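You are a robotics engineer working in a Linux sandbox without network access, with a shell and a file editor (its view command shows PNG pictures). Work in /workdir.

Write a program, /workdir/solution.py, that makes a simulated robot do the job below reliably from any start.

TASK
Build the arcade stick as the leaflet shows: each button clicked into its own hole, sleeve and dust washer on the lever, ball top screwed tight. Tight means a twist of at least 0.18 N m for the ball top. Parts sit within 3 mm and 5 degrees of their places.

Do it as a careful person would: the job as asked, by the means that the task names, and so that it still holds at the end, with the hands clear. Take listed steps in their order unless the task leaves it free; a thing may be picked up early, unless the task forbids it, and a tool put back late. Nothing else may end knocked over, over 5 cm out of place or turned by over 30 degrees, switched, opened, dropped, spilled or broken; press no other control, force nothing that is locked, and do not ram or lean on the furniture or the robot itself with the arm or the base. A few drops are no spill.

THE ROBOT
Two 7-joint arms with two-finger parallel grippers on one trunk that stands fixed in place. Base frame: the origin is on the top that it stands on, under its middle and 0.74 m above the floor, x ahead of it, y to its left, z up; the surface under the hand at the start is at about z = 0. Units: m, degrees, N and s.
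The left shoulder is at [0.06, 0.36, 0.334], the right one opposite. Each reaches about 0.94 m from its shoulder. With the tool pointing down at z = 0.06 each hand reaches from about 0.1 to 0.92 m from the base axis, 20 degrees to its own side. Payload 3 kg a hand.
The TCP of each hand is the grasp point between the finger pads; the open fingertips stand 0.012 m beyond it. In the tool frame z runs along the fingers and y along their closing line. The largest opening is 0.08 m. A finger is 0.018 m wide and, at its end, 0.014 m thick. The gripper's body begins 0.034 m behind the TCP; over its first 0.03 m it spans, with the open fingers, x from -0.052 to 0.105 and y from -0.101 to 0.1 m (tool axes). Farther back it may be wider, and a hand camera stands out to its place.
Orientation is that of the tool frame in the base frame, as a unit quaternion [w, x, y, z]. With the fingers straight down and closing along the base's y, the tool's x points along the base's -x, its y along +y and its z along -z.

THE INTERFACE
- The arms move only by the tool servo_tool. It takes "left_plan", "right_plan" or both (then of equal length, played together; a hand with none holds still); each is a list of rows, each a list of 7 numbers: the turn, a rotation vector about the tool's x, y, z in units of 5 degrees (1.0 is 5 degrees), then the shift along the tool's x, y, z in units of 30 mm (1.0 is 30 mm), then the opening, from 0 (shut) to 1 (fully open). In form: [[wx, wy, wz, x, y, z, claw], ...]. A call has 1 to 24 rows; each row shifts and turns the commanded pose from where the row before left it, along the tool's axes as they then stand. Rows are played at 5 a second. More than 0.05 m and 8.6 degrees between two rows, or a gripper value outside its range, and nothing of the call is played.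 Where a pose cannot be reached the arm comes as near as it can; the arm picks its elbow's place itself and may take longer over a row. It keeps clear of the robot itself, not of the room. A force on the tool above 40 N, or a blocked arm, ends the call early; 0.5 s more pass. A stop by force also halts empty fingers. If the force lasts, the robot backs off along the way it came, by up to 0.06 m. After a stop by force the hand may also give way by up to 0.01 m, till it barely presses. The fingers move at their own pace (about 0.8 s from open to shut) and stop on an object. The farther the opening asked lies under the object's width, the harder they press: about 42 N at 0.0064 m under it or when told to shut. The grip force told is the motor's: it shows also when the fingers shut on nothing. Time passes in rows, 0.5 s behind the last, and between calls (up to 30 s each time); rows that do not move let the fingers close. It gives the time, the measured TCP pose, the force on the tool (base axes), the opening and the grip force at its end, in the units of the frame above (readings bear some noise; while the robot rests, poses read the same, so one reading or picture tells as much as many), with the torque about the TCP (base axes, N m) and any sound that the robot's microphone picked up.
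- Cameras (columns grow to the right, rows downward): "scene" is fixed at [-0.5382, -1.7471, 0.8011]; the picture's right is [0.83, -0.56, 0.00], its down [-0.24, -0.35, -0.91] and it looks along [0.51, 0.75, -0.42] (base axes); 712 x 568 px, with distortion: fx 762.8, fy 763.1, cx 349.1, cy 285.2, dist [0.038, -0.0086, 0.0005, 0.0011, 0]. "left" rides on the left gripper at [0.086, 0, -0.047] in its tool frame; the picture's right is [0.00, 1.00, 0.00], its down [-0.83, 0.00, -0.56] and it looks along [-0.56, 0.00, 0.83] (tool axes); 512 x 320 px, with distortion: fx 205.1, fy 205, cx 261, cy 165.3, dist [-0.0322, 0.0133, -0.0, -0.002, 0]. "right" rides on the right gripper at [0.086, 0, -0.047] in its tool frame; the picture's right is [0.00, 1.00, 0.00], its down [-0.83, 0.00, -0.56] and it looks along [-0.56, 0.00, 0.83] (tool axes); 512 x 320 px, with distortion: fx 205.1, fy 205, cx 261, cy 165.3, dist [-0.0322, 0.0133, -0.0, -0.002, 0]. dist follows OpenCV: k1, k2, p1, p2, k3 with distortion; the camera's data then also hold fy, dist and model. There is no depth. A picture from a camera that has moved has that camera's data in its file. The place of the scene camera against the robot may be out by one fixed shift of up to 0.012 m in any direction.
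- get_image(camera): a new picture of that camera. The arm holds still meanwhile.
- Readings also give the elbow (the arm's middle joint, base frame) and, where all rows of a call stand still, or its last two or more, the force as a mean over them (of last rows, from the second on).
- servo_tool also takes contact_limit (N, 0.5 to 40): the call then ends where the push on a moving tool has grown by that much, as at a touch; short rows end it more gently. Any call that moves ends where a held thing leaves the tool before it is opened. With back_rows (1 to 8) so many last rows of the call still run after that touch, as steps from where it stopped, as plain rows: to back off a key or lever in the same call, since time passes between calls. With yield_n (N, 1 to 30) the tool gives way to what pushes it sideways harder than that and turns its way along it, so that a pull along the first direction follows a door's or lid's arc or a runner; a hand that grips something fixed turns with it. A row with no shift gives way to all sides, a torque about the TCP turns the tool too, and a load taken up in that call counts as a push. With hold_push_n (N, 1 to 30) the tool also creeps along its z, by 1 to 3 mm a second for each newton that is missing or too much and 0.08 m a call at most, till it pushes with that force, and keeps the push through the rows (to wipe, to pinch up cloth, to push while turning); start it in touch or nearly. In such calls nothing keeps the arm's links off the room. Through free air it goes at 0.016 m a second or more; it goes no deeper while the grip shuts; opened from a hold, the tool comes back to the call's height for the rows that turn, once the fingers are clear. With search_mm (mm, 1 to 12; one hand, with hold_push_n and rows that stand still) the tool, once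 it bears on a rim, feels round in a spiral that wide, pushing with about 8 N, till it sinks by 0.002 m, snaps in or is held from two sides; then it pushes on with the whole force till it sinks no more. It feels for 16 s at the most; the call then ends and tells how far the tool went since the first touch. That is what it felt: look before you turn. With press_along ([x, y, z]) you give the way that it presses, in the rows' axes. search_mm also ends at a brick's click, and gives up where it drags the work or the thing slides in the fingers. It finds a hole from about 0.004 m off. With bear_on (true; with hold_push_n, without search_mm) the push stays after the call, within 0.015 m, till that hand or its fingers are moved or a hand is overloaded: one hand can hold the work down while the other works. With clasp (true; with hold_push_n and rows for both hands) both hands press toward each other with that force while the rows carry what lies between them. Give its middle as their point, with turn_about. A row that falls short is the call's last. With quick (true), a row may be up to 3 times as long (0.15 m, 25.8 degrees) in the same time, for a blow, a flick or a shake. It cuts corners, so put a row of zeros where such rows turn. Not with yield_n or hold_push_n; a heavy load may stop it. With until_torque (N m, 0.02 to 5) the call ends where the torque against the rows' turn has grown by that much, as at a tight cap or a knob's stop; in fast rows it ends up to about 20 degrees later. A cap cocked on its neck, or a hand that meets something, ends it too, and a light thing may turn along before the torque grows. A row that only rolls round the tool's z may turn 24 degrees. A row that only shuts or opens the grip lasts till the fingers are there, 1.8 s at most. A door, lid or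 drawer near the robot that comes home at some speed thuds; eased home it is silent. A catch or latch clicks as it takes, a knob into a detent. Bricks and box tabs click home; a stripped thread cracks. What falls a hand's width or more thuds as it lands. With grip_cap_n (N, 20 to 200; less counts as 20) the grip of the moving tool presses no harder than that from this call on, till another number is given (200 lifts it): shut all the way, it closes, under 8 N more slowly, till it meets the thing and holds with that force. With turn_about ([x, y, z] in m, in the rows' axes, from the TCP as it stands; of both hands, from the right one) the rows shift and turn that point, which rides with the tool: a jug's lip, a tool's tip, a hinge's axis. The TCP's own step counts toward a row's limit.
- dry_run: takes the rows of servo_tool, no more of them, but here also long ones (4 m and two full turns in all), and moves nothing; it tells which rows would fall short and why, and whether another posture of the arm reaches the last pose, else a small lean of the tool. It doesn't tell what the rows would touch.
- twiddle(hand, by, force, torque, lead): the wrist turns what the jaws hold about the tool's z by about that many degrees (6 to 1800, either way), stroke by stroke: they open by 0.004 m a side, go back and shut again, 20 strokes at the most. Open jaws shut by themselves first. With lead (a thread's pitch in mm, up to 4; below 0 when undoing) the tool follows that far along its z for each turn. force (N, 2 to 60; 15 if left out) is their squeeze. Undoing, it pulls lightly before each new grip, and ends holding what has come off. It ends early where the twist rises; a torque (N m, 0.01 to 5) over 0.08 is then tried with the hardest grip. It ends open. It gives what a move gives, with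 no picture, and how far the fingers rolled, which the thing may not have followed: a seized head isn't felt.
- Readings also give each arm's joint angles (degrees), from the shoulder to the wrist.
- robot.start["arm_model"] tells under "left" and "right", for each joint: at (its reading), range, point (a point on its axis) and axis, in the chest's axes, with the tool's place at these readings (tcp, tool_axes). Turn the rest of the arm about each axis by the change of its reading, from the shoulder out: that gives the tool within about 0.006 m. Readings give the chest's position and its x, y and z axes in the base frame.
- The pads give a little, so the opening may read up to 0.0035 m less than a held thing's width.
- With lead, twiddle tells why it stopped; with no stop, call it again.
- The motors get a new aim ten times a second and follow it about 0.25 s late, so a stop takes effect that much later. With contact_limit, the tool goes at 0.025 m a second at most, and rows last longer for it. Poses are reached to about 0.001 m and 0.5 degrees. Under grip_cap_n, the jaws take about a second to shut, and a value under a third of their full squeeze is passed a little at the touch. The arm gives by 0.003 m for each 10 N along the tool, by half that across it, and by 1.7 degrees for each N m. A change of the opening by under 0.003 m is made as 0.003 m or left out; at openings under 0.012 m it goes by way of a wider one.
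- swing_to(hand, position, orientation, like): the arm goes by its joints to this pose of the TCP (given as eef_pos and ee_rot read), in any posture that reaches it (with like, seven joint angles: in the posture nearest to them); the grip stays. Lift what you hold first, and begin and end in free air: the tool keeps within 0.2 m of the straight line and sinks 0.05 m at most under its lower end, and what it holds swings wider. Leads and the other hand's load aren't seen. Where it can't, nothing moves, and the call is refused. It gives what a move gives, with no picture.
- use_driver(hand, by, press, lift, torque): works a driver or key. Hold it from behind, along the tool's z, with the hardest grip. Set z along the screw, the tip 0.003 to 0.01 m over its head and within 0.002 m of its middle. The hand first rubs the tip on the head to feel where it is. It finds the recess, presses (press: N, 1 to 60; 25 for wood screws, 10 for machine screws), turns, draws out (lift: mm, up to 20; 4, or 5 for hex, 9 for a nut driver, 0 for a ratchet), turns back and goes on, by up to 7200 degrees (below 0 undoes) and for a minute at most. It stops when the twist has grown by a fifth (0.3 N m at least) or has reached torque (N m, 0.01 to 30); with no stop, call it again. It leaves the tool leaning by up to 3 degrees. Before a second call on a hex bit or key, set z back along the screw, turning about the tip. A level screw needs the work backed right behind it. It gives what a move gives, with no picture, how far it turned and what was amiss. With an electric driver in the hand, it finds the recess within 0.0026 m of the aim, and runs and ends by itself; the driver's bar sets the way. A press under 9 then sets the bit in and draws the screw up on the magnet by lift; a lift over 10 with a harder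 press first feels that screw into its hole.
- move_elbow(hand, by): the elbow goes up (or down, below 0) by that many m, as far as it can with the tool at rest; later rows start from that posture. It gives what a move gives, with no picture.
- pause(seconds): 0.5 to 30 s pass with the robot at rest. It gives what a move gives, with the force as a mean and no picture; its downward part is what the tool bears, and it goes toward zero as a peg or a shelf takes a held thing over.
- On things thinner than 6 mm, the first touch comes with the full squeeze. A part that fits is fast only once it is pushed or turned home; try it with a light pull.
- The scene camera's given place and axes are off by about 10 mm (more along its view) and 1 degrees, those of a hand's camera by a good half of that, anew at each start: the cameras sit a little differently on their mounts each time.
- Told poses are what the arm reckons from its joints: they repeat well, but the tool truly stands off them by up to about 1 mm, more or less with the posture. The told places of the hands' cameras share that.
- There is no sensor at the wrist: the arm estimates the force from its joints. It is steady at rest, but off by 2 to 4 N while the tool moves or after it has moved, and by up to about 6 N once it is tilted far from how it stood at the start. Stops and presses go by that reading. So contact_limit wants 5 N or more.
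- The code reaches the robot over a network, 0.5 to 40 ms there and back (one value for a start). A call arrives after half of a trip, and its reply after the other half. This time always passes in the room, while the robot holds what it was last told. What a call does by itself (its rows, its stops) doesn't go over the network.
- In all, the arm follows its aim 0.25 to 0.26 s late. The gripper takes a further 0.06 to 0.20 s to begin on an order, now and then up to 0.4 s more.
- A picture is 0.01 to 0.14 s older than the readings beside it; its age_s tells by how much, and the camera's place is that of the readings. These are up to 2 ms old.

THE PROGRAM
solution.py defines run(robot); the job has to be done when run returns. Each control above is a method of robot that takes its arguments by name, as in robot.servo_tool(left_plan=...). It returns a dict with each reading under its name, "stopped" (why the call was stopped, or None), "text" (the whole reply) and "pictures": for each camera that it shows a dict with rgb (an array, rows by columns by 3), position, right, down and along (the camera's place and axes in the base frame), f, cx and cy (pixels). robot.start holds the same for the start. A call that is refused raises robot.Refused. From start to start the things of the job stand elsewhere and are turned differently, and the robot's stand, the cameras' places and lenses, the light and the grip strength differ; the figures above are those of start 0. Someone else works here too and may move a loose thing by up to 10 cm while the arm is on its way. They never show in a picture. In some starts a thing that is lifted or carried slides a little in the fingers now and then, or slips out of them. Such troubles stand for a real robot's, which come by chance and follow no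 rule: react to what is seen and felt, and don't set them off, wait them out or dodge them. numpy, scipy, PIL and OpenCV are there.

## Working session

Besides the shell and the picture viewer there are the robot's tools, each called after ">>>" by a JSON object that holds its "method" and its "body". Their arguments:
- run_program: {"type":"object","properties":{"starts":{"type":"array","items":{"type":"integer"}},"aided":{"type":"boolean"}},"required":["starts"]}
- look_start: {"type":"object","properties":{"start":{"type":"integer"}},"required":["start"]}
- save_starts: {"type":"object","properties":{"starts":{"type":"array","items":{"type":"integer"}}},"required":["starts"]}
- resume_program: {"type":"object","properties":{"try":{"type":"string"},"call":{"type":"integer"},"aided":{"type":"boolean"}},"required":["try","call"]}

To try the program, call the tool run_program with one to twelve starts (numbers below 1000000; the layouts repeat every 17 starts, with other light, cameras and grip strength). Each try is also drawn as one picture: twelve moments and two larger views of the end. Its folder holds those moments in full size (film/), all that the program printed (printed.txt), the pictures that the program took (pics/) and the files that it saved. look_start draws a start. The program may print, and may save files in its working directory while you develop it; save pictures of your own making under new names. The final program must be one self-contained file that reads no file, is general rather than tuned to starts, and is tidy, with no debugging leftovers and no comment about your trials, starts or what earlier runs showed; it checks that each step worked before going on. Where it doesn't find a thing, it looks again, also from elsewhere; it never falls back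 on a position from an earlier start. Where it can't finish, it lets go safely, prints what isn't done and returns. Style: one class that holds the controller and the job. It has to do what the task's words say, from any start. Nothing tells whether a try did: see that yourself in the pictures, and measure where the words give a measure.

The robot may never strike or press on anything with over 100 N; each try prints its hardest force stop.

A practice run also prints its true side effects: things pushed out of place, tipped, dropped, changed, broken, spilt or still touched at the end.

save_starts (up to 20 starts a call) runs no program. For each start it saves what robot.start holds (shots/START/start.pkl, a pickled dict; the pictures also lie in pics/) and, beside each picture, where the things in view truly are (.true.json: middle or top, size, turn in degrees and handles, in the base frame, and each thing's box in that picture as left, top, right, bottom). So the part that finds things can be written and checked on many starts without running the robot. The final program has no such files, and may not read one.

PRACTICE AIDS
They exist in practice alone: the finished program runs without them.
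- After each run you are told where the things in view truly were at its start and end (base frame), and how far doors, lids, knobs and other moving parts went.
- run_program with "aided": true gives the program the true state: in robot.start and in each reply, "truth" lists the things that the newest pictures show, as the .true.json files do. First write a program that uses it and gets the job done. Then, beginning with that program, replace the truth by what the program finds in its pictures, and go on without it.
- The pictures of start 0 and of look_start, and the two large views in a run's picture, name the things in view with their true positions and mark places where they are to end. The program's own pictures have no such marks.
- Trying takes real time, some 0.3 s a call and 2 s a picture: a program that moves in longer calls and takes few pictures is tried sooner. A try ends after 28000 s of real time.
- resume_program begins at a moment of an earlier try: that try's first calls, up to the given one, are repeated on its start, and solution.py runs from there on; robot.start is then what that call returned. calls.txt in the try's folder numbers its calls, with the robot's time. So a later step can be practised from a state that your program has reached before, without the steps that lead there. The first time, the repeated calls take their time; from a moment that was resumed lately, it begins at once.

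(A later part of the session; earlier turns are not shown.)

```bash
cd /workdir && cat src/0_head.py src/1_util.py src/2_arm.py src/3_move.py
```

```text
"""Builds the arcade stick: six buttons, then sleeve, dust washer and ball top.

Lengths are in m and angles in degrees. A pose is a 4 x 4 matrix in the base frame; the z axis
of a part's pose is its axis of symmetry and points to the end that is up in the finished stick.
"""
from itertools import product
from types import SimpleNamespace

import cv2
import numpy as np
from scipy.spatial.transform import Rotation

HANDS = ("left", "right")
OTHER = {"left": "right", "right": "left"}
UP = np.array([0.0, 0.0, 1.0])
FIXED = 1e-6

# The arm: (a, d, cos alpha, sin alpha) of each link, and how readings become joint angles.
LINKS = ((0, 0, 1, 0), (0, 0, 0, -1), (0, 0.316, 0, 1), (0.0825, 0, 0, 1),
         (-0.0825, 0.384, 0, -1), (0, 0, 0, 1), (0.088, 0, 0, 1))
WRIST_TO_TCP = 0.207
JOINT_SIGN = {"left": np.array([-1, 1, -1, -1, -1, -1, -1]),
              "right": np.array([1, 1, 1, -1, 1, -1, 1])}
JOINT_ZERO = np.array([0, 0, 0, 0, 0, 180, 180])
# The usual posture, and two with the wrist turned outward that reach close to the arm's own foot.
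SEEDS = np.array([(0.0, 10, 0, 125, 0, 45, 0), (12, 15, 0, 165, 140, 0, 0), (-12, 15, 0, 165, -140, 0, 0)])
PARKED = {"left": np.array([0.0, -35, 0, 120, 0, 95, 0]),
          "right": np.array([-30.0, -35, 0, 120, 0, 95, -30])}
OPENING = 0.08
GROOVE, FINGERTIP = 0.004, 0.012
LENS = np.array([0.086, 0.0, -0.047])
LENS_TILT = 34.2

# Balls that cover the robot: (link, x, y, z, radius), or (x, y, z, radius) in the tool frame.
ARM_BALLS = np.array([
    (0, 0, 0, -.11, .058), (0, 0, 0, -.17, .058), (0, 0, -.03, 0, .058), (0, 0, -.075, 0, .058),
    (0, 0, -.035, -.06, .055), (1, 0, 0, .03, .058), (1, 0, 0, .075, .058),
    (1, 0, -.06, .035, .055), (1, 0, -.12, 0, .058), (1, 0, -.17, 0, .058),
    (2, 0, 0, -.1, .06), (2, .01, .01, -.06, .055), (2, .045, .03, -.03, .055),
    (2, .08, .06, 0, .055), (2, .08, .02, 0, .055), (3, 0, 0, .02, .055), (3, 0, 0, .06, .055),
    (3, -.04, .03, .03, .055), (3, -.08, .095, 0, .06), (3, -.08, .06, 0, .055),
    (4, 0, 0, -.22, .06), (4, 0, .04, -.17, .05), (4, 0, .075, -.13, .035),
    (4, 0, .085, -.09, .035), (4, 0, .09, -.05, .035), (4, 0, .04, 0, .052),
    (4, 0, .08, 0, .052), (5, 0, 0, 0, .052), (5, .044, 0, 0, .05), (5, .088, -.01, 0, .05),
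    (5, .088, .035, 0, .052), (6, 0, 0, .07, .048)])
COLUMN, FOREARM = slice(0, 10), slice(23, None)
HAND_BALLS = np.array(
    [(x, y, -.045, .011) for x in (-.011, .011) for y in np.linspace(-.094, .094, 16)]
    + [(0, y, -.078, .029) for y in np.linspace(-.078, .078, 7)]
    + [(0, y, -.125, .034) for y in (-.07, -.035, .035, .07)]
    + [(-.042, y, z, .014) for y in (-.009, .009) for z in (-.056, -.075)]
    + [(.094, 0, -.064, .026), (.06, 0, -.083, .012)])
FINGER_BALLS = np.array(
    [(x, y, .0075, .005) for x in (-.0045, .0045) for y in (.0045, .0115)]
    + [(0, .008, -.002, .01), (0, .015, -.016, .011), (0, .017, -.028, .012)])

# The arms' feet and the mast between them: place, pitch, half sizes and rounding. They include
# the distance that the robot itself keeps from them.
STAND = [((0.06, y, 0), 0, (0.08, 0.08, 0.15), 0.08) for y in (-0.36, 0.36)] + [
    ((0.01, y, 0), 0, (0.13, 0.095, 0.06), 0.085) for y in (-0.36, 0.36)] + [
    ((-0.03, 0, 0), 0, (0.06, 0.06, 0.11), 0.06), ((-0.05, 0, 0), 0, (0.095, 0.035, 0.118), 0.01),
    ((-0.01, 0, 0), -14, (0.035, 0.035, 1.3), 0.035)]
WALLS = np.array([0.72, 0.55])

# Half sizes of the leaflets, which lean back, and of the block with three pegs.
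LEAFLET, LEAFLET_PITCH = np.array([0.1525, 0.21, 0.003]), -60
BLOCK = np.array([0.095, 0.03, 0.01])

# The case, in its own frame; its origin is the middle of the panel.
PANEL = 0.0524
CASE = np.array([0.14, 0.085, PANEL])
LEVER = (-0.078, 0.008)
LEVER_TOP = 0.088
HOLES = {"pink": (0.093, 0.031), "teal": (0.052, 0.034), "yellow": (0.012, 0.020),
         "blue": (0.087, -0.011), "orange": (0.046, -0.008), "white": (0.006, -0.022)}
RINGS = np.array([(*LEVER, 0.0297)] + [(*hole, 0.0181) for hole in HOLES.values()])

# The parts, about their origins. outline: (radius, height) of the coloured surface. drums: (radius,
# from, to) of cylinders that cover it. foot: how far it reaches down. size: the radius of the blob
# that it makes. hold: the height at which it is gripped. seat: its height over the panel once in
# place. entry: how far over the seat it meets the case or the lever. drop: where it is let go.
BUTTON = SimpleNamespace(
    outline=((0.012, -0.0258), (0.012, -0.0198), (0.013, -0.0198), (0.0147, -0.016), (0.0147, -0.0018), (0.01675, -0.0018),
             (0.01675, 0.0012), (0.0123, 0.0017), (0.0123, 0.0055), (0.008, 0.0068), (0, 0.0072)),
    drums=((0.01675, -0.0258, 0.0017), (0.0123, 0, 0.0072)),
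    radius=0.01675, foot=0.0258, size=0.017, hold=0, seat=0.0016, entry=0.024, drop=0.009, release=0.04)
SLEEVE = SimpleNamespace(
    outline=((0.00675, -0.015), (0.00675, 0.015)), drums=((0.00675, -0.015, 0.015),),
    radius=0.00675, foot=0.015, size=0.009, hold=0.009, seat=0.0106, entry=0.04, drop=0.006, release=0.024)
WASHER = SimpleNamespace(
    outline=((0.019, -0.001), (0.019, 0.001)), drums=((0.019, -0.001, 0.001),),
    radius=0.019, foot=0.001, size=0.018, hold=0, seat=0.001, entry=0.036, drop=0.01, release=0.058)
BALL = SimpleNamespace(
    outline=[(0.0175 * np.cos(a), 0.0175 * np.sin(a)) for a in np.linspace(-1.23, 1.5, 24)],
    drums=((0.0175, -0.0175, 0.0175),),
    radius=0.0175, foot=0.0165, size=0.0175, hold=0, seat=0.0421, entry=0.011, drop=0.006, release=0.046)
SHAPES = {**dict.fromkeys(HOLES, BUTTON), "sleeve": SLEEVE, "washer": WASHER, "ball": BALL}
# Hue, how far it may be off, and the saturation from which a colour counts.
COLOURS = {"pink": (336, 20, 0.12), "teal": (183, 22, 0.15), "yellow": (47, 10, 0.36),
           "blue": (221, 16, 0.2), "orange": (24, 10, 0.45), "sleeve": (2, 14, 0.38),
           "ball": (2, 12, 0.35), "case": (255, 28, 0.03), "block": (21, 10, 0.2)}

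# Screwing: the turn of one stroke, the turn that the thread takes, and the twist that is tight.
STROKE, THREAD, TIGHT = 200, 2200, 0.18
# What it costs, as plans are rated, to set a part down and take it anew.
DETOUR = 4

def pose(place=(0, 0, 0), yaw=0.0, pitch=0.0, roll=0.0):
    matrix = np.eye(4)
    matrix[:3, :3] = Rotation.from_euler("ZYX", (yaw, pitch, roll), degrees=True).as_matrix()
    matrix[:3, 3] = place
    return matrix


def hand_pose(place, yaw=0.0, tilt=0.0):
    """The tool pointing down; a positive tilt raises the camera's side."""
    return pose(place, yaw, 180 + tilt)


def bearing(vector):
    return np.degrees(np.arctan2(vector[1], vector[0]))


def facing(axis, place=(0, 0, 0)):
    """A pose whose z runs along the axis and whose y is level."""
    return pose(place, bearing(axis), lean(axis))


def lean(axis):
    """The angle between an axis and straight up."""
    return np.degrees(np.arctan2(length(axis[..., :2]), axis[..., 2]))


def shifted(matrix, by):
    moved = np.array(matrix)
    moved[..., :3, 3] += by
    return moved


def nudged(matrix, by):
    """The pose shifted by by[:3] and turned in place by the rotation vector by[3:], in radians."""
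    moved = shifted(matrix, by[:3])
    moved[:3, :3] = cv2.Rodrigues(np.array(by[3:], float))[0] @ matrix[:3, :3]
    return moved


def carry(matrix, points):
    return np.asarray(points) @ np.swapaxes(matrix[..., :3, :3], -1, -2) + (
        matrix[:3, 3] if matrix.ndim == 2 else matrix[..., None, :3, 3])


def length(vectors):
    return np.linalg.norm(vectors, axis=-1)


def unit(vectors):
    return vectors / np.maximum(length(vectors), 1e-12)[..., None]


def circle(count):
    angles = np.linspace(0, 2 * np.pi, count, endpoint=False)
    return np.stack([np.cos(angles), np.sin(angles), 0 * angles], -1)


def lattice(xs, ys, z):
    x, y = np.meshgrid(xs, ys, indexing="ij")
    return np.stack([x, y, np.full_like(x, z)], -1)


def ramp(values, start, end):
    return np.clip((values - start) / (end - start), 0, 1)


def surface(shape):
    """Points all over a part's coloured surface."""
    corners = np.array(shape.outline)
    outline = np.concatenate([np.linspace(a, b, int(length(b - a) / 0.001) + 2)
                              for a, b in zip(corners, corners[1:])])
    return (outline[:, None, :1] * circle(72) + outline[:, None, 1:] * UP).reshape(-1, 3)


def blur(image, sigma):
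    return cv2.GaussianBlur(np.asarray(image, np.float32), (0, 0), sigma)


def sample(image, pixels):
    pixels = np.clip(pixels, -9999, 9999).astype(np.float32)
    return cv2.remap(image, pixels, None, cv2.INTER_CUBIC, borderMode=cv2.BORDER_REPLICATE)


def project(view, points):
    """The pixels of points that are given in the camera's frame."""
    depth = np.maximum(points[..., 2], 0.3 * length(points))
    x, y = points[..., 0] / depth, points[..., 1] / depth
    k1, k2, p1, p2, k3 = view.distortion
    square = x * x + y * y
    gain = 1 + square * (k1 + square * (k2 + square * k3)) + 2 * (p1 * y + p2 * x)
    bent = np.stack([x * gain + p2 * square, y * gain + p1 * square], -1)
    return bent * np.diag(view.lens)[:2] + view.lens[:2, 2]


def prism(middle, halves, rounding=0.0):
    """An obstacle: a box with these half sizes about a pose, its edges along z rounded."""
    return np.r_[np.linalg.inv(middle)[:3].ravel(), halves, rounding].astype(np.float32)


def prism_distance(points, prisms):
    """The distance of each point from each prism, below 0 inside."""
    def joined(a, b):
        return np.where((a > 0) & (b > 0), np.sqrt(a * a + b * b), np.maximum(a, b))

    points, rows = np.asarray(points, np.float32), np.transpose(prisms)
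    x, y, z = (np.abs(points @ rows[4 * k:4 * k + 3] + rows[4 * k + 3]) - rows[12 + k]
               for k in range(3))
    return joined(joined(x + rows[15], y + rows[15]) - rows[15], z)



class ArcadeStickBuilder:
    """The controller and the job."""

    def __init__(self, robot):
        self.robot = robot
        self.readings = dict(robot.start)
        model = robot.start["arm_model"]
        self.limits = {hand: np.array(model[hand]["range"]).T for hand in HANDS}
        self.shoulder = {hand: np.add(model[hand]["point"][0], robot.start["chest position"])
                         for hand in HANDS}
        self.opening = {hand: OPENING for hand in HANDS}
        self.load = {hand: np.zeros((0, 4)) for hand in HANDS}
        self.mount = {hand: np.zeros(6) for hand in HANDS}
        self.white = {}
        self.random = np.random.default_rng(0)
        self.sounds = []
        self.case = None
        self.parts = {}
        self.hints = {}
        self.held = None
        self.tried = []
        self.done = []
        self.leaflets = []
        self.block = []
        self.bare = np.zeros((0, 3))
        self.stand = [prism(pose(place, 0, pitch), halves, rounding)
                      for place, pitch, halves, rounding in STAND]
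        self.scenery = [prism(pose((0.8, 0, 0)), (0.8 - front, 2, height))
                        for front, height in ((0.1, 0.1), (0.4, 0.19), (0.45, 0.29))]

    # Kinematics and clearance

    def tool(self, hand):
        matrix = pose(self.readings[f"{hand}_eef_pos"])
        turn = Rotation.from_quat(self.readings[f"{hand}_ee_rot"], scalar_first=True)
        matrix[:3, :3] = turn.as_matrix()
        return matrix

    def joints(self, hand):
        return np.array(self.readings[f"{hand}_joint angles"])

    def width(self, hand):
        return self.readings[f"{hand}_gripper_width"]

    def frames(self, hand, joints):
        """The poses of the seven links and of the tool, for any array of postures."""
        angles = np.radians(joints * JOINT_SIGN[hand] + JOINT_ZERO)
        cos, sin, one = np.cos(angles), np.sin(angles), np.ones_like(angles)
        a, d, ca, sa = np.array(LINKS).T
        steps = np.stack([cos, -sin, 0 * one, a * one,
                          sin * ca, cos * ca, -sa * one, -d * sa * one,
                          sin * sa, cos * sa, ca * one, d * ca * one,
                          0 * one, 0 * one, 0 * one, one], -1).reshape(*angles.shape, 4, 4)
        chain = [shifted(steps[..., 0, :, :], self.shoulder[hand])]
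        for link in range(1, 7):
            chain.append(chain[-1] @ steps[..., link, :, :])
        chain.append(shifted(chain[-1], WRIST_TO_TCP * chain[-1][..., :3, 2]))
        return np.stack(chain, -3)

    def strain(self, hand, joints):
        """How far each joint is from where it is at ease, from -1 to 1."""
        low, high = self.limits[hand]
        strain = (2 * joints - low - high) / (high - low)
        outward = np.abs(joints[:, 4]) > 115
        strain[outward, 4] = (joints[outward, 4] - 145 * np.sign(joints[outward, 4])) / 40
        return strain

    def solve(self, hand, goals, joints, rounds=8):
        """Leads each posture to its goal; returns the postures and which of them got there."""
        low, high = self.limits[hand] + [[3, 3, 3, 32, 3, 3, 4], [-3, -3, -3, -1.5, -3, -3, -4]]
        for left in range(rounds, -1, -1):
            frames = self.frames(hand, joints)
            tool, axes = frames[:, 7], frames[:, :7, :3, 2] * JOINT_SIGN[hand][:, None]
            turn = np.cross(tool[:, :3, :3], goals[:, :3, :3], axis=1).sum(2) / 2
            error = np.concatenate([goals[:, :3, 3] - tool[:, :3, 3], 0.25 * turn], 1)
            if not left:
                aligned = (tool[:, :3, :3] * goals[:, :3, :3]).sum((1, 2)) > 2
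                return joints, (length(error) < 4e-4) & aligned
            error *= 0.12 / np.maximum(length(error), 0.12)[:, None]
            levers = tool[:, None, :3, 3] - frames[:, :7, :3, 3]
            rates = np.concatenate([np.cross(axes, levers), 0.25 * axes], 2)
            freedom = np.clip(np.minimum(joints - low, high - joints) / 6, 0.02, 1)
            strain = self.strain(hand, joints)
            ease = -(left > 7) * (0.12 * strain * [0.3, 0.3, 1, 0, 1, 0, 0.3] + 0.2 * strain ** 9)
            spread = rates * freedom[..., None]
            gram = np.swapaxes(rates, 1, 2) @ spread + 2e-5 * np.eye(6)
            rest = error - np.einsum("nj,njk->nk", ease, rates)
            step = ease + (spread @ np.linalg.solve(gram, rest[..., None]))[..., 0]
            step *= 0.5 / np.maximum(np.abs(step).max(1), 0.5)[:, None]
            joints = np.clip(joints + np.degrees(step), low, high)

    def postures(self, hand, goals):
        """Postures that reach the goals, and which goal each of them reaches."""
        wrists = goals[:, :3, 3] - WRIST_TO_TCP * goals[:, :3, 2] - self.shoulder[hand]
        seed, index = np.nonzero((SEEDS[:, 4:5] == 0) | (length(wrists[:, :2]) < 0.28))
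        joints, goals = SEEDS[seed], goals[index]
        sign, middle = JOINT_SIGN[hand][0], self.limits[hand][:, 6].mean()
        joints[:, 0] += sign * bearing(wrists[index].T)
        rest = np.swapaxes(self.frames(hand, joints)[:, 7, :3, :3], 1, 2) @ goals[:, :3, :3]
        roll = bearing((rest[:, 0, 0] + rest[:, 1, 1], rest[:, 1, 0] - rest[:, 0, 1]))
        joints[:, 6] = (sign * roll - middle + 180) % 360 - 180 + middle
        joints, reached = self.solve(hand, goals, joints, rounds=28)
        return joints[reached], index[reached]

    def balls(self, hand, joints, width, load):
        frames = self.frames(hand, joints)
        finger = FINGER_BALLS + [0, width / 2, 0, 0]
        on_tool = np.concatenate([HAND_BALLS, finger, finger * [1, -1, 1, 1], load])
        links = frames[:, ARM_BALLS[:, 0].astype(int)]
        arm = np.einsum("nbij,bj->nbi", links[..., :3, :3], ARM_BALLS[:, 1:4]) + links[..., :3, 3]
        centres = np.concatenate([arm, carry(frames[:, 7], on_tool[:, :3])], 1)
        return centres, np.concatenate([ARM_BALLS[:, 4], on_tool[:, 3]])

    def obstacles(self, but=None):
        things = self.scenery + self.block
        if self.case is not None:
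            foot = shifted(self.case, -PANEL * UP)
            things += [prism(foot, CASE, 0.012),
                       prism(foot @ pose((*LEVER, 0)), (0.005, 0.005, LEVER_TOP), 0.005)]
        for name in self.parts.keys() - {but}:
            shape = SHAPES[name]
            part = self.seat(name) if name in self.done else self.parts[name]
            things += [prism(part @ pose((low + high) / 2 * UP), (radius, radius, (high - low) / 2), radius)
                       for radius, low, high in shape.drums]
        return things

    def clearance(self, hand, joints, obstacles, width=None, load=None):
        """For each posture, the least gap between this arm and anything else or itself."""
        def between(a, radii_a, b, radii_b):
            squares = ((a * a).sum(2)[..., None] + (b * b).sum(2)[:, None]
                       - 2 * a @ np.swapaxes(b, 1, 2))
            return (np.sqrt(np.abs(squares)) - radii_a[:, None] - radii_b).min((1, 2))

        other = OTHER[hand]
        centres, radii = self.balls(hand, joints, self.width(hand) if width is None else width,
                                    self.load[hand] if load is None else load)
        posture = self.joints(other) if width is None else PARKED[other]
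        far = self.balls(other, posture[None], self.width(other), self.load[other])
        moving, sizes = centres[:, COLUMN.stop:], radii[COLUMN.stop:]
        room = np.minimum(prism_distance(moving, self.stand + obstacles).min(2), moving[..., 2])
        room = np.minimum(room, (WALLS - moving[..., :2]).min(2)) - sizes
        first_finger = len(ARM_BALLS) - COLUMN.stop + len(HAND_BALLS)
        room[:, first_finger:] *= 1 if width is None else 4
        return np.minimum.reduce([
            room.min(1), between(centres, radii, *far) - 0.025,
            between(centres[:, FOREARM], radii[FOREARM], centres[:, COLUMN], radii[COLUMN]) - 0.005])

    def rate(self, hand, ways, obstacles, width, load=None):
        """Rates ways, each a few poses in a row, by clearance and ease.

        Returns each way's cost (infinite where it can't be gone) and the posture at its first pose.
        """
        ways = np.asarray(ways)
        load = np.zeros((0, 4)) if load is None else load
        costs, starts = np.full(len(ways), np.inf), np.zeros((len(ways), 7))
        joints, index = self.postures(hand, ways[:, 0])
        first, gap, strain = joints, np.full(len(index), np.inf), np.zeros(len(index))
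        for step in range(ways.shape[1]):
            if not len(index):
                return costs, starts
            before = joints
            joints, good = self.solve(hand, ways[index, step], joints, rounds=6 if step else 0)
            gap = np.minimum(gap, self.clearance(hand, joints, obstacles, width, load))
            stretch = np.clip((60 - joints[:, 3]) / 20, 0, None)
            jump = np.abs(joints - before).max(1)
            strain = np.maximum(strain, (self.strain(hand, joints) ** 8).sum(1) + stretch
                                + (joints[:, 4] / 100) ** 2 + (jump / 30) ** 2)
            good &= (gap > 0.002) & (jump < 45)
            joints, index, first, gap, strain = (
                values[good] for values in (joints, index, first, gap, strain))
        cost = strain + 6 * np.clip(1 - gap / 0.025, 0, 1) ** 2
        for k in np.argsort(-cost):
            costs[index[k]], starts[index[k]] = cost[k], first[k]
        return costs, starts

    def route(self, hand, goal):
        """Postures that lead to the goal by free, nearly straight swings."""
        start, obstacles = self.joints(hand), self.obstacles()
        ends = np.array([start, goal])
        end_gaps = self.clearance(hand, ends, obstacles) - 0.003

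        def free(a, b):
            share = np.linspace(0, 1, int(length(b - a) / 4) + 3)[:, None]
            path = a + share * (b - a)
            tips = self.frames(hand, path)[:, 7, :3, 3]
            if (length(tips - tips[0] - share * (tips[-1] - tips[0])).max() > 0.16
                    or tips[:, 2].min() < tips[[0, -1], 2].min() - 0.03):
                return False
            need = np.minimum((end_gaps + margin * length(path[:, None] - ends) / 75).min(1), margin)
            return all((self.clearance(hand, path[k::4], obstacles) > need[k::4]).all()
                       for k in (2, 0, 1, 3) if k < len(path))

        margin = 0.03
        if free(start, goal):
            return [goal]
        low, high = self.limits[hand]
        trees = [[[start]], [[goal]]]
        for attempt in range(1200):
            side, scatter = attempt % 2, min(attempt // 8 / 4, 1)
            margin = np.interp(attempt, (30, 200), (0.03, 0.008))
            branch = trees[side][self.random.integers(len(trees[side])) if scatter else -1]
            if attempt % 4 < 2 or scatter < 1:
                rise = self.random.normal(0.045 * (1 + scatter) * UP, 0.06 * scatter)
                raised = shifted(self.frames(hand, branch[-1][None])[:, 7], rise)
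                via = self.solve(hand, raised, branch[-1][None], rounds=6)[0][0]
            else:
                via = branch[-1] + self.random.normal(0, 25, 7) * self.random.random()
            pull = 0.6 * scatter * self.random.random() * self.random.random(7)
            via = np.clip(via + pull * (ends[1 - side] - via), low + 2, high - 2)
            if not free(branch[-1], via):
                continue
            trees[side].append(branch + [via])
            nearest = min(trees[1 - side], key=lambda nodes: length(nodes[-1] - via))
            if free(via, nearest[-1]):
                nodes = (branch + [via] + nearest[::-1])[::1 - 2 * side]
                kept = [0]
                while kept[-1] < len(nodes) - 1:
                    kept.append(next(k for k in range(len(nodes) - 1, kept[-1], -1)
                                     if k == kept[-1] + 1 or free(nodes[kept[-1]], nodes[k])))
                return [nodes[k] for k in kept[1:]]
        raise RuntimeError(f"the {hand} arm finds no way")

    # Motion

    def act(self, control, **arguments):
        reply = getattr(self.robot, control)(**arguments)
        self.readings.update(reply)
        self.sounds.append(str(reply.get("heard", "")))
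        return reply

    def rows(self, hand, goals, pace, swivel):
        """Rows that lead the tool straight from pose to pose, by steps of at most that size."""
        rows, now = [], self.tool(hand)
        for goal in goals:
            turn = Rotation.from_matrix(now[:3, :3].T @ goal[:3, :3]).as_rotvec(degrees=True)
            shift = now[:3, :3].T @ (goal[:3, 3] - now[:3, 3])
            count = int(max(length(shift) / pace, length(turn) / swivel)) + 1
            for k in range(count):
                along = Rotation.from_rotvec(-turn * k / count, degrees=True).apply(shift)
                rows.append([*turn / count / 5, *along / count / 0.03, self.opening[hand] / OPENING])
            now = goal
        return np.array(rows)

    def glide(self, hand, *goals, pace=0.03, **options):
        return self.play(hand, self.rows(hand, goals, pace, 7), **options)

    def play(self, hand, rows, **options):
        """Plays any number of rows; returns why they stopped early, or None."""
        rows = np.array(rows, float)
        rows[:, 6] = self.opening[hand] / OPENING
        for batch in np.array_split(rows, (len(rows) + 23) // 24):
            stopped = self.act("servo_tool", **{f"{hand}_plan": batch.tolist()}, **options)["stopped"]
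            if stopped:
                return stopped
        return None

    def feel(self, hand, goal, force, pace=0.0015):
        """Goes slowly down to a goal, or until it touches; returns how far above the goal it is."""
        self.glide(hand, goal, pace=pace, contact_limit=force)
        return self.tool(hand)[2, 3] - goal[2, 3]

    def roll(self, hand, turn, **options):
        """Turns the tool about its own axis; returns the twist that it feels afterwards."""
        count = int(np.ceil(abs(turn) / 20))
        if self.play(hand, [[0, 0, turn / count / 5, 0, 0, 0, 0]] * count, **options):
            raise RuntimeError(f"the {hand} hand can't turn")
        return self.readings[f"{hand}_ft_torque"][2]

    def move(self, hand, *goals, pace=0.03, within=0.004):
        """Glides through free air and corrects until the tool is that near to the last goal."""
        stopped = self.glide(hand, *goals, pace=pace)
        for _ in range(3):
            miss = length(self.tool(hand)[:3, 3] - goals[-1][:3, 3])
            if stopped or miss > 0.01:
                raise RuntimeError(f"the {hand} arm was held up ({stopped or 'out of reach'})")
            if miss < within:
                return
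            stopped = self.glide(hand, goals[-1], pace=pace)

    def grip(self, hand, opening):
        self.opening[hand] = opening
        self.play(hand, np.zeros((2, 7)))

    def swing(self, hand, goal):
        """Takes the arm to a posture, round whatever is in the way."""
        if np.abs(goal - self.joints(hand)).max() < 1:
            return
        for joints in self.route(hand, goal):
            tools = self.frames(hand, np.linspace(self.joints(hand), joints, 12))[1:, 7]
            turn = Rotation.from_matrix(tools[-1, :3, :3]).as_quat(scalar_first=True)
            try:
                stopped = self.act("swing_to", hand=hand, position=tools[-1, :3, 3].tolist(),
                                   orientation=turn.tolist(), like=joints.tolist())["stopped"]
            except self.robot.Refused:
                stopped = self.glide(hand, *tools)
            if stopped or length(self.tool(hand)[:3, 3] - tools[-1, :3, 3]) > 0.01:
                raise RuntimeError(f"the {hand} arm was held up ({stopped or 'out of reach'})")

    def parked(self, hand):
        return np.abs(PARKED[hand] - self.joints(hand)).max() < 10

    def park(self, hand):
        if not self.parked(hand):
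            self.swing(hand, PARKED[hand])
```

```bash
cd /workdir && cat src/4_see.py src/5_case.py src/6_room.py src/7_parts.py
```

```text
    # Pictures

    def picture(self, hand):
        shot = self.act("get_image", camera=hand)["pictures"][hand]
        told = pose(shot["position"])
        told[:3, :3] = np.transpose([shot["right"], shot["down"], shot["along"]])
        lens = np.array([[shot["f"], 0, shot["cx"]], [0, shot.get("fy", shot["f"]), shot["cy"]],
                         [0, 0, 1]])
        return self.develop(SimpleNamespace(
            hand=hand, rgb=np.asarray(shot["rgb"]), told=told, lens=lens,
            distortion=np.array(shot.get("dist", np.zeros(5)), float), tool=self.tool(hand),
            width=self.width(hand), joints={side: self.joints(side) for side in HANDS}))

    def develop(self, view):
        """Balances the colours on the grey fingers and adds the maps that the searches need."""
        fingers = [(0.009, side * (view.width / 2 + y), z)
                   for side in (-1, 1) for y, z in ((0.013, -0.017), (0.016, -0.024))]
        greys = sample(blur(view.rgb, 2), self.pixels(view, carry(view.tool, [fingers])))[0]
        white = self.white.setdefault(view.hand, np.median(greys, 0))
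        view.image = view.rgb * (white.mean() / white)
        view.hue, view.saturation, value = cv2.split(
            cv2.cvtColor(blur(view.image, 0.7), cv2.COLOR_RGB2HSV))
        view.value = value / view.image.mean()
        grey = view.image.mean(2)
        view.lines = blur(grey, 0.6) - blur(grey, 1.2)
        view.robot = np.zeros(grey.shape, np.float32)
        for hand in HANDS:
            own = hand == view.hand
            centres, radii = self.balls(hand, view.joints[hand][None], view.width if own else OPENING,
                                        np.zeros((0, 4)))
            for centre, radius in zip(carry(np.linalg.inv(self.eye(view)), centres[0]), radii):
                if centre[2] > 0.4 * length(centre) + radius:
                    rim = centre + radius * circle(12) @ facing(centre)[:3, :3].T
                    cv2.fillConvexPoly(view.robot, project(view, rim).round().astype(np.int32), 1)
        return view

    def eye(self, view, mount=None):
        return view.told @ nudged(np.eye(4), self.mount[view.hand] if mount is None else mount)

    def pixels(self, view, points):
        return project(view, carry(np.linalg.inv(self.eye(view)), points))

    def shown(self, view, pixels):
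        """Whether pixels lie in the picture and off the robot."""
        inside = ((pixels > 2) & (pixels < np.array(view.rgb.shape[1::-1]) - 3)).all(-1)
        column, row = np.moveaxis((pixels * inside[..., None]).round().astype(int), -1, 0)
        return inside & (view.robot[row, column] == 0)

    def gather(self, views, points, images):
        """The mean of the images at each point, over the views that see it, and how many do."""
        total, count = 0, 0
        for view, image in zip(views, images):
            pixels = self.pixels(view, points)
            seen = self.shown(view, pixels) & ~self.hidden(view, points)
            total, count = total + sample(image, pixels) * seen, count + seen
        return total / np.maximum(count, 1), count

    def hidden(self, view, points):
        """Whether the panel or a leaflet lies between the camera and each point."""
        behind = np.zeros(np.shape(points)[:-1], bool)
        plates = [] if self.case is None else [(shifted(self.case, -0.003 * UP), CASE)]
        for plate, halves in plates + [(leaflet, LEAFLET) for leaflet in self.leaflets]:
            eye, ends = (carry(np.linalg.inv(plate), ends) for ends in (self.eye(view)[:3, 3], points))
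            beyond = ends[..., 2:] / eye[2]
            crossing = (ends - eye * beyond) / np.maximum(1 - beyond, 1)
            behind |= (beyond[..., 0] < 0) & (np.abs(crossing) < halves + 0.002).all(-1)
        return behind

    def spot(self, views, name, halves, height):
        """The pose of the level rectangle that is most like the named thing, and its score."""
        points = lattice(np.arange(-0.15, 0.85, 0.005), np.arange(-1.1, 0.7, 0.005), height)
        like = self.gather(views, points, [self.likeness(view, name) for view in views])[0]
        patch, scores = lattice(*[np.arange(-36, 37) * 0.005] * 2, 0), []
        for yaw in range(0, 180, 5):
            beyond = (np.abs(carry(pose(yaw=-yaw), patch)) - halves)[..., :2].max(-1)
            inside, around = beyond < 0, (beyond >= 0) & (beyond < 0.02)
            scores.append(cv2.filter2D(like, -1, inside / inside.sum() - around / around.sum()))
        turn, x, y = np.unravel_index(np.argmax(scores), np.shape(scores))
        return pose(points[x, y], 5 * turn), np.max(scores)

    def align(self, views, place, marks, give, reaches, state=None):
        """Fits a state so that a thing's marks fall on what the pictures show.

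        place(state, view) is the thing's pose in the camera's frame. marks(view, that pose) lists
        groups of (points, tangents, respond), where respond(rows of pixels across the marks) peaks
        at the mark and passes 1 if that is plain. give is how far each entry of the state may
        plausibly be from zero. Returns the state and each view's share of marks that are met.
        """
        state = np.zeros(len(give)) if state is None else np.array(state)

        def match(view, reach):
            thing, steps, found = place(state, view), np.arange(-reach, reach + 0.01, 0.125), []
            for points, tangents, respond in marks(view, thing):
                pixels = project(view, carry(thing, points))
                across = unit(project(view, carry(thing, points + 1e-4 * tangents)) - pixels)
                across = across @ [[0, -1], [1, 0]]
                response = respond(pixels[:, None] + steps[:, None] * across[:, None])
                peak = (response * (1 - 0.25 * (steps / reach) ** 2 * (reach > 2))).argmax(1)
                plain = (response.max(1) > 1) & (peak > 0) & (peak < len(steps) - 1)
                lines = np.c_[points, across, (pixels * across).sum(1) + steps[peak], plain]
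                hidden = self.hidden(view, carry(self.eye(view) @ thing, points))
                found.append(lines[self.shown(view, pixels) & ~hidden])
            return np.concatenate(found)

        def misses(trial):
            return [(project(view, carry(place(trial, view), lines[:, :3])) * lines[:, 3:5]).sum(1)
                    - lines[:, 5] for view, lines in zip(views, matches)]

        for reach in reaches:
            matches = [match(view, reach) for view in views]
            plain = np.concatenate(matches)[:, 6]
            for scale in (reach, reach / 3, reach / 5):
                miss = np.concatenate(misses(state))
                slopes = np.array([np.concatenate(misses(state + 1e-3 * step)) - miss
                                   for step in np.diag(give)]) * 1e3
                weighted = slopes * plain / (1 + (miss / scale) ** 2)
                state -= give * np.linalg.solve(weighted @ slopes.T + np.eye(len(give)),
                                                weighted @ miss + state / give)
        self.last = matches, misses(state)
        return state, np.array([(lines[:, 6] * (np.abs(miss) < 0.6)).sum() / max(len(miss), 12)
                                for lines, miss in zip(matches, misses(state))])

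    def blocked(self, tools, target, but=None):
        """For each pose of a tool, whether something stands between its camera and the target."""
        lenses = carry(np.asarray(tools), [LENS])
        sights = target + np.linspace(0.15, 0.95, 17)[:, None] * (lenses - target)
        return prism_distance(sights, self.obstacles(but)).min((1, 2)) < 0.008

    def look(self, hand, target, distance, yaw=0, tilt=LENS_TILT, name=None):
        """Takes a picture of the target from a new place, as near to that side as the arm can."""
        options = list(product((0, 20, -20, 45, -45, 75, -75, 120, -120, 180),
                               (0, -15, 15, -30, 30), (0, 0.05, 0.12)))
        tools = []
        for turn, nod, back in options:
            tool = hand_pose((0, 0, 0), yaw + turn, tilt + nod)
            aim = tool @ pose(LENS, 0, -LENS_TILT) @ [0.08 * distance, 0, distance + back, 1]
            tools.append(shifted(tool, target - aim[:3]))
        tools = np.array(tools)
        self.park(OTHER[hand])
        costs, joints = self.rate(hand, tools[:, None], self.obstacles(), None, self.load[hand])
        costs += np.abs(options) @ [1 / 40, 1 / 25, 10] + length(joints - self.joints(hand)) / 200
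        costs += 4 * ramp(length(carry(tools - self.tool(hand), [LENS])[:, 0]), 0.1, 0.03)
        costs += 0 if name is None else 5 * self.blocked(tools, target, name)
        if not np.isfinite(costs.min()):
            raise RuntimeError(f"the {hand} camera can't be brought there")
        self.swing(hand, joints[costs.argmin()])
        return self.picture(hand)

    # Finding the case

    def case_marks(self, view, case):
        """The white rings on the panel, as far as no mounted part hides them."""
        spokes = np.tile(circle(40), (len(RINGS), 1))
        rings = np.repeat(RINGS, 40, 0)
        points = rings * [1, 1, 0] + rings[:, 2:] * spokes
        sight = np.linalg.inv(case)[:3, 3] - points
        free = np.ones(len(points), bool)
        for name, (radius, height) in product(HOLES, ((0.0175, 0.0035), (0.013, 0.009))):
            if name in self.done:
                free &= length((points + sight * height / sight[:, 2:])[:, :2] - HOLES[name]) > radius
        return [(points[free], np.cross(UP, spokes[free]),
                 lambda pixels: sample(view.lines, pixels) / 2.5)]

    def fit_case(self, view, guess, give, reaches):
        """The case's pose near the guess, or None if the picture doesn't bear it out."""
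        state, met = self.align(
            [view], lambda state, _: np.linalg.inv(self.eye(view)) @ nudged(guess, state),
            self.case_marks, give * np.array([1, 1, 1, FIXED, FIXED, 5]), reaches)
        return nudged(guess, state) if met[0] > 0.5 else None

    def sight_case(self, view):
        """The case's pose as this one picture has it, or None."""
        guess = self.spot([view], "case", CASE - 0.008, PANEL)[0]
        lines = blur(np.clip(view.lines, -3, 8), 0.8)
        shifts = lattice(*[np.arange(-0.024, 0.025, 0.002)] * 2, 0).reshape(-1, 1, 3)
        best = -np.inf
        for flip, turn, rise in product((0, 180), np.arange(-6, 7, 1.5), (-0.008, 0, 0.008)):
            trial = guess @ pose(rise * UP, flip + turn)
            points = self.case_marks(view, np.linalg.inv(self.eye(view)) @ trial)[0][0][::2]
            pixels = self.pixels(view, carry(trial, points) + shifts)
            scores = (sample(lines, pixels) * self.shown(view, pixels)).mean(1)
            if scores.max() > best:
                best, case = scores.max(), shifted(trial, shifts[scores.argmax(), 0])
        return self.fit_case(view, case, 0.01, (3, 2, 1.5))

    def calibrate(self, views, sightings):
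        """Finds how a camera sits on its mount, and the case, from several views of the case."""
        def place(state, view):
            return np.linalg.inv(self.eye(view, state[:6])) @ nudged(case, state[6:])

        case = shifted(sightings[-1], (PANEL - sightings[-1][2, 3]) * UP)
        give = np.array([0.008] * 3 + [0.01] * 3 + [0.02, 0.02, 2e-4, FIXED, FIXED, 0.05])
        slopes = np.concatenate([np.c_[
            view.told[:3, :3], np.cross(view.told[:3, :3].T, case[:3, 3] - view.told[:3, 3]).T,
            -np.eye(3), np.zeros((3, 3))] for view in views]) * give / 0.001
        gaps = np.concatenate([case[:3, 3] - seen[:3, 3] for seen in sightings]) / 0.001
        state = give * np.linalg.solve(slopes.T @ slopes + np.eye(12), slopes.T @ gaps)
        state, met = self.align(views, place, self.case_marks, give, (3, 2, 1.5), state)
        return state[:6], nudged(case, state[6:]), met

    # Finding what is in the way

    def leaflet_marks(self, view, _):
        """The rim of a white leaflet."""
        def respond(pixels):
            half = 4 * (pixels[:, 1:2] - pixels[:, :1])
            step = sample(paper, pixels - 1.5 * half) - sample(paper, pixels + 1.5 * half)
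            return 25 * np.minimum(step, sample(paper, pixels - 3 * half)
                                   - sample(paper, pixels + 6 * half))

        paper = blur(view.image[..., 2] / view.image.mean(), 0.5)
        corners = np.array([(1, 1, 0), (1, -1, 0), (-1, -1, 0), (-1, 1, 0), (1, 1, 0)]) * LEAFLET
        rim = np.linspace(corners[:-1], corners[1:], 22)[1:-1].reshape(-1, 3)
        return [(rim, np.tile(unit(np.diff(corners, axis=0)), (20, 1)), respond)]

    def find_leaflets(self, views):
        """The poses of the leaflets that face the robot."""
        def place(state, view):
            return np.linalg.inv(self.eye(view)) @ nudged(plate, state)

        cell, rises = 0.004, np.linspace(-1, 1, 9)
        xs, ys = np.arange(0.2, 0.8, cell), np.arange(-1.5, 0.8, cell)
        height = -LEAFLET[0] * np.sin(np.radians(LEAFLET_PITCH))
        papers = [cv2.morphologyEx(blur(view.image[..., 2] / view.image.mean(), 0.5),
                                   cv2.MORPH_CLOSE, np.ones((3, 3))) for view in views]
        slopes = np.zeros((len(rises), 2, len(xs), len(ys)))
        for slope, rise in zip(slopes, rises):
            count = 0.5
            for view, paper in zip(views, papers):
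                pixels = self.pixels(view, lattice(xs, ys, height * (1 + rise)))
                seen = self.shown(view, pixels)
                slope += np.clip(np.gradient(blur(sample(paper, pixels), 0.8)), -0.05, 0.05) * seen
                count = count + seen
            slope /= 0.05 * count
        marks = [(k, side, 1, -side) for k in range(len(rises)) for side in (-1, 1)] + [
            (k, side, 0, -rises[k]) for k in (0, -1) for side in np.linspace(-0.9, 0.9, 10)]
        yaws = np.arange(-20, 21, 2)
        scores = np.zeros((len(yaws), len(xs), len(ys)))
        for (score, yaw), (k, side, axis, sign) in product(zip(scores, yaws), marks):
            offset = carry(pose(yaw=yaw, pitch=LEAFLET_PITCH), LEAFLET * (rises[k], side, 0))[:2]
            score += sign * np.roll(slopes[k, axis], -np.round(offset / cell).astype(int), (0, 1))
        leaflets = []
        while scores.max() > 0.37 * len(marks):
            turn, x, y = np.unravel_index(scores.argmax(), scores.shape)
            plate = pose((xs[x], ys[y], height), yaws[turn], LEAFLET_PITCH)
            state, _ = self.align(views, place, self.leaflet_marks,
                                  np.array([0.01, 0.01, FIXED, FIXED, FIXED, 0.03]), (4, 2))
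            leaflets.append(nudged(plate, state))
            scores[..., np.abs(ys - ys[y]) < 2 * LEAFLET[1] - 0.02] = 0
        return leaflets

    def map_room(self, views):
        """Replaces the first, cautious idea of the room by what the views show."""
        self.leaflets = self.find_leaflets(views)
        self.scenery = []
        for plate in self.leaflets:
            prop = plate @ pose(pitch=-LEAFLET_PITCH) @ pose((0.06, 0, -plate[2, 3]))
            self.scenery += [prism(plate, LEAFLET), prism(prop, (0.06, 0.15, plate[2, 3] + 0.01))]
        points = lattice(np.arange(0.2, WALLS[0], 0.005), np.arange(-1, WALLS[1], 0.005), 0)
        bare, _ = self.gather(views, points, [self.likeness(view, "table") for view in views])
        known = [prism(self.case, CASE)] + [
            prism(plate @ pose(pitch=-LEAFLET_PITCH) @ pose((0.2, 0, 0)), (0.28, LEAFLET[1], 1))
            for plate in self.leaflets] + self.find_block(views)
        self.bare = points[::6, ::6][cv2.erode(bare, np.ones((13, 13)))[::6, ::6] > 0.7]
        strange = (bare < 0.25) & (prism_distance(points, known).min(-1) > 0.01)
        strange = cv2.morphologyEx(strange.astype(np.uint8), cv2.MORPH_OPEN, np.ones((11, 11)))
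        for first in range(0, len(points), 8):
            band = strange[first:first + 8]
            for y, x, across, deep, _ in cv2.connectedComponentsWithStats(band)[2][1:]:
                near, far = points[first + x, y], points[first + x + deep - 1, y + across - 1]
                height = np.interp(far[0], (0.55, 0.63), (0.07, 0.29))
                self.scenery.append(prism(pose((near + far) / 2), (far - near) / 2 + (0.003, 0.003, height)))

    def find_block(self, views):
        """Notes where the peg block stands, if the views show it."""
        middle, score = self.spot(views, "block", BLOCK, BLOCK[2])
        self.block = [prism(shifted(middle, -BLOCK[2] * UP), BLOCK)] + [
            prism(middle @ pose((x, 0, 0)), (0.008, 0.008, 0.017), 0.008) for x in (-0.07, 0.07)]
        self.block *= bool(score > 0.3)
        return self.block

    # Finding the parts

    def likeness(self, view, name):
        """For each pixel, from 0 to 1, how well it has the colour of the named thing."""
        if name in COLOURS:
            hue, spread, least = COLOURS[name]
            off = ((view.hue - hue + 180) % 360 - 180) / spread
            return (np.clip(1 - off ** 4, 0, 1) * ramp(view.saturation, least, least + 0.14)
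                    * ramp(view.value, 0.1, 0.2))
        if name == "table":
            most = np.where(np.abs(view.hue - 36) < 12, 0.55, 0.15)
            return (view.saturation < most) * ramp(view.value, 0.6, 0.8)
        grey = ramp(view.saturation, 0.26, 0.14)
        return grey * (ramp(view.value, 0.3, 0.6) if name == "white" else ramp(view.value, 1.3, 0.9))

    def part_marks(self, name, view, part):
        """A part's outline against its background."""
        def respond(pixels):
            half = 4 * (pixels[:, 1:2] - pixels[:, :1])
            inner, outer = (sample(smooth, pixels + k * half) for k in (-1, 1))
            contrast = length(inner - outer) / (length(inner + outer).mean(1)[:, None] + 100)
            crest = contrast >= np.maximum(np.roll(contrast, 1, 1), np.roll(contrast, -1, 1))
            within = np.max([sample(like, pixels - k * half) for k in (3, 7)], 0)
            return 100 * contrast * crest * (0.15 + within) * (1 - 0.8 * sample(like, pixels + 4 * half))

        smooth, like = blur(view.image, 0.6), self.likeness(view, name)
        points = surface(SHAPES[name])
        flat = project(view, carry(part, points))
        flat = (flat - flat.mean(0)) @ np.linalg.inv(np.linalg.cholesky(np.cov(flat.T) + 1e-6 * np.eye(2))).T
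        sector = (np.arctan2(flat[:, 1], flat[:, 0]) * 20 / np.pi % 40).astype(int)
        order = np.lexsort((length(flat), sector))
        points = points[order[np.diff(sector[order], append=99) > 0]]
        return [(points, unit(np.roll(points, -1, 0) - np.roll(points, 1, 0)), respond)]

    def fit_part(self, name, views, guess, give, reaches=(5, 3, 2, 1.5)):
        """A part's pose near the guess, and how well each view bears it out.

        give is how far it may be shifted along its own axes and turned about them.
        """
        def moved(state):
            return guess @ nudged(np.eye(4), state)

        state, met = self.align(
            views, lambda state, view: np.linalg.inv(self.eye(view)) @ moved(state),
            lambda view, part: self.part_marks(name, view, part),
            np.maximum(np.r_[give, np.zeros(6 - len(give))], FIXED), reaches)
        return moved(state), met

    def candidates(self, name, views):
        """The likeliest places of a loose part, best first: blobs of its colour and size."""
        shape, sizes = SHAPES[name], 2.5 * 1.4 ** np.arange(8)
        blobs = []
        for view in views:
            like = self.likeness(view, name)
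            if name in ("white", "washer"):
                like = like * (ramp(view.value, 0.5, 1.7) if name == "white" else ramp(view.value, 0.1, 0.35))
            rows, columns = np.indices(like.shape)
            sights = np.stack([columns, rows, np.ones_like(rows)], -1) @ np.linalg.inv(view.lens).T
            eye = self.eye(view)
            size = (shape.size * view.lens[0, 0] * np.maximum(-sights @ eye[2, :3], 0.1)
                    / (eye[2, 3] - 0.03) * np.sqrt(length(sights)))
            steps = np.clip(np.log(size / sizes[0]) / np.log(1.4), 0, len(sizes) - 1).round()
            blob = np.zeros_like(like)
            for step in np.unique(steps).astype(int):
                soft = blur(like, 0.3 * sizes[step])
                around = np.sort([np.roll(soft, offset, (0, 1)) for offset in
                                  (1.7 * sizes[step] * circle(8)[:, :2]).round().astype(int)], 0)
                blob += (steps == step) * (blur(like, 0.6 * sizes[step]) - around[5:].mean(0))
            blobs.append(np.maximum(blob, 0))
        points = lattice(np.arange(-0.05, WALLS[0], 0.004), np.arange(-1, WALLS[1], 0.004), 0)
        from_case = prism_distance(points + 0.01 * UP, [prism(self.case, CASE)])[..., 0]
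        levels = [points + (height + PANEL * (from_case < 0))[..., None] * UP
                  for height in (0.004, 0.016, 0.026)]
        scores = np.array([mean * count / (count + 1.0) for mean, count in
                           (self.gather(views, level, blobs) for level in levels)])
        scores *= ramp(from_case, 0.8, 0.25) * (prism_distance(points, self.scenery).min(-1) > -0.01)
        if name == "sleeve" and "ball" in self.parts:
            scores *= length((points - self.parts["ball"][:3, 3])[..., :2]) > 0.022
        found = []
        while len(found) < 3 and scores.max() > 0.05:
            level, x, y = np.unravel_index(scores.argmax(), scores.shape)
            found.append(levels[level][x, y])
            scores[:, length(points - points[x, y]) < 0.04] = 0
        return found
```

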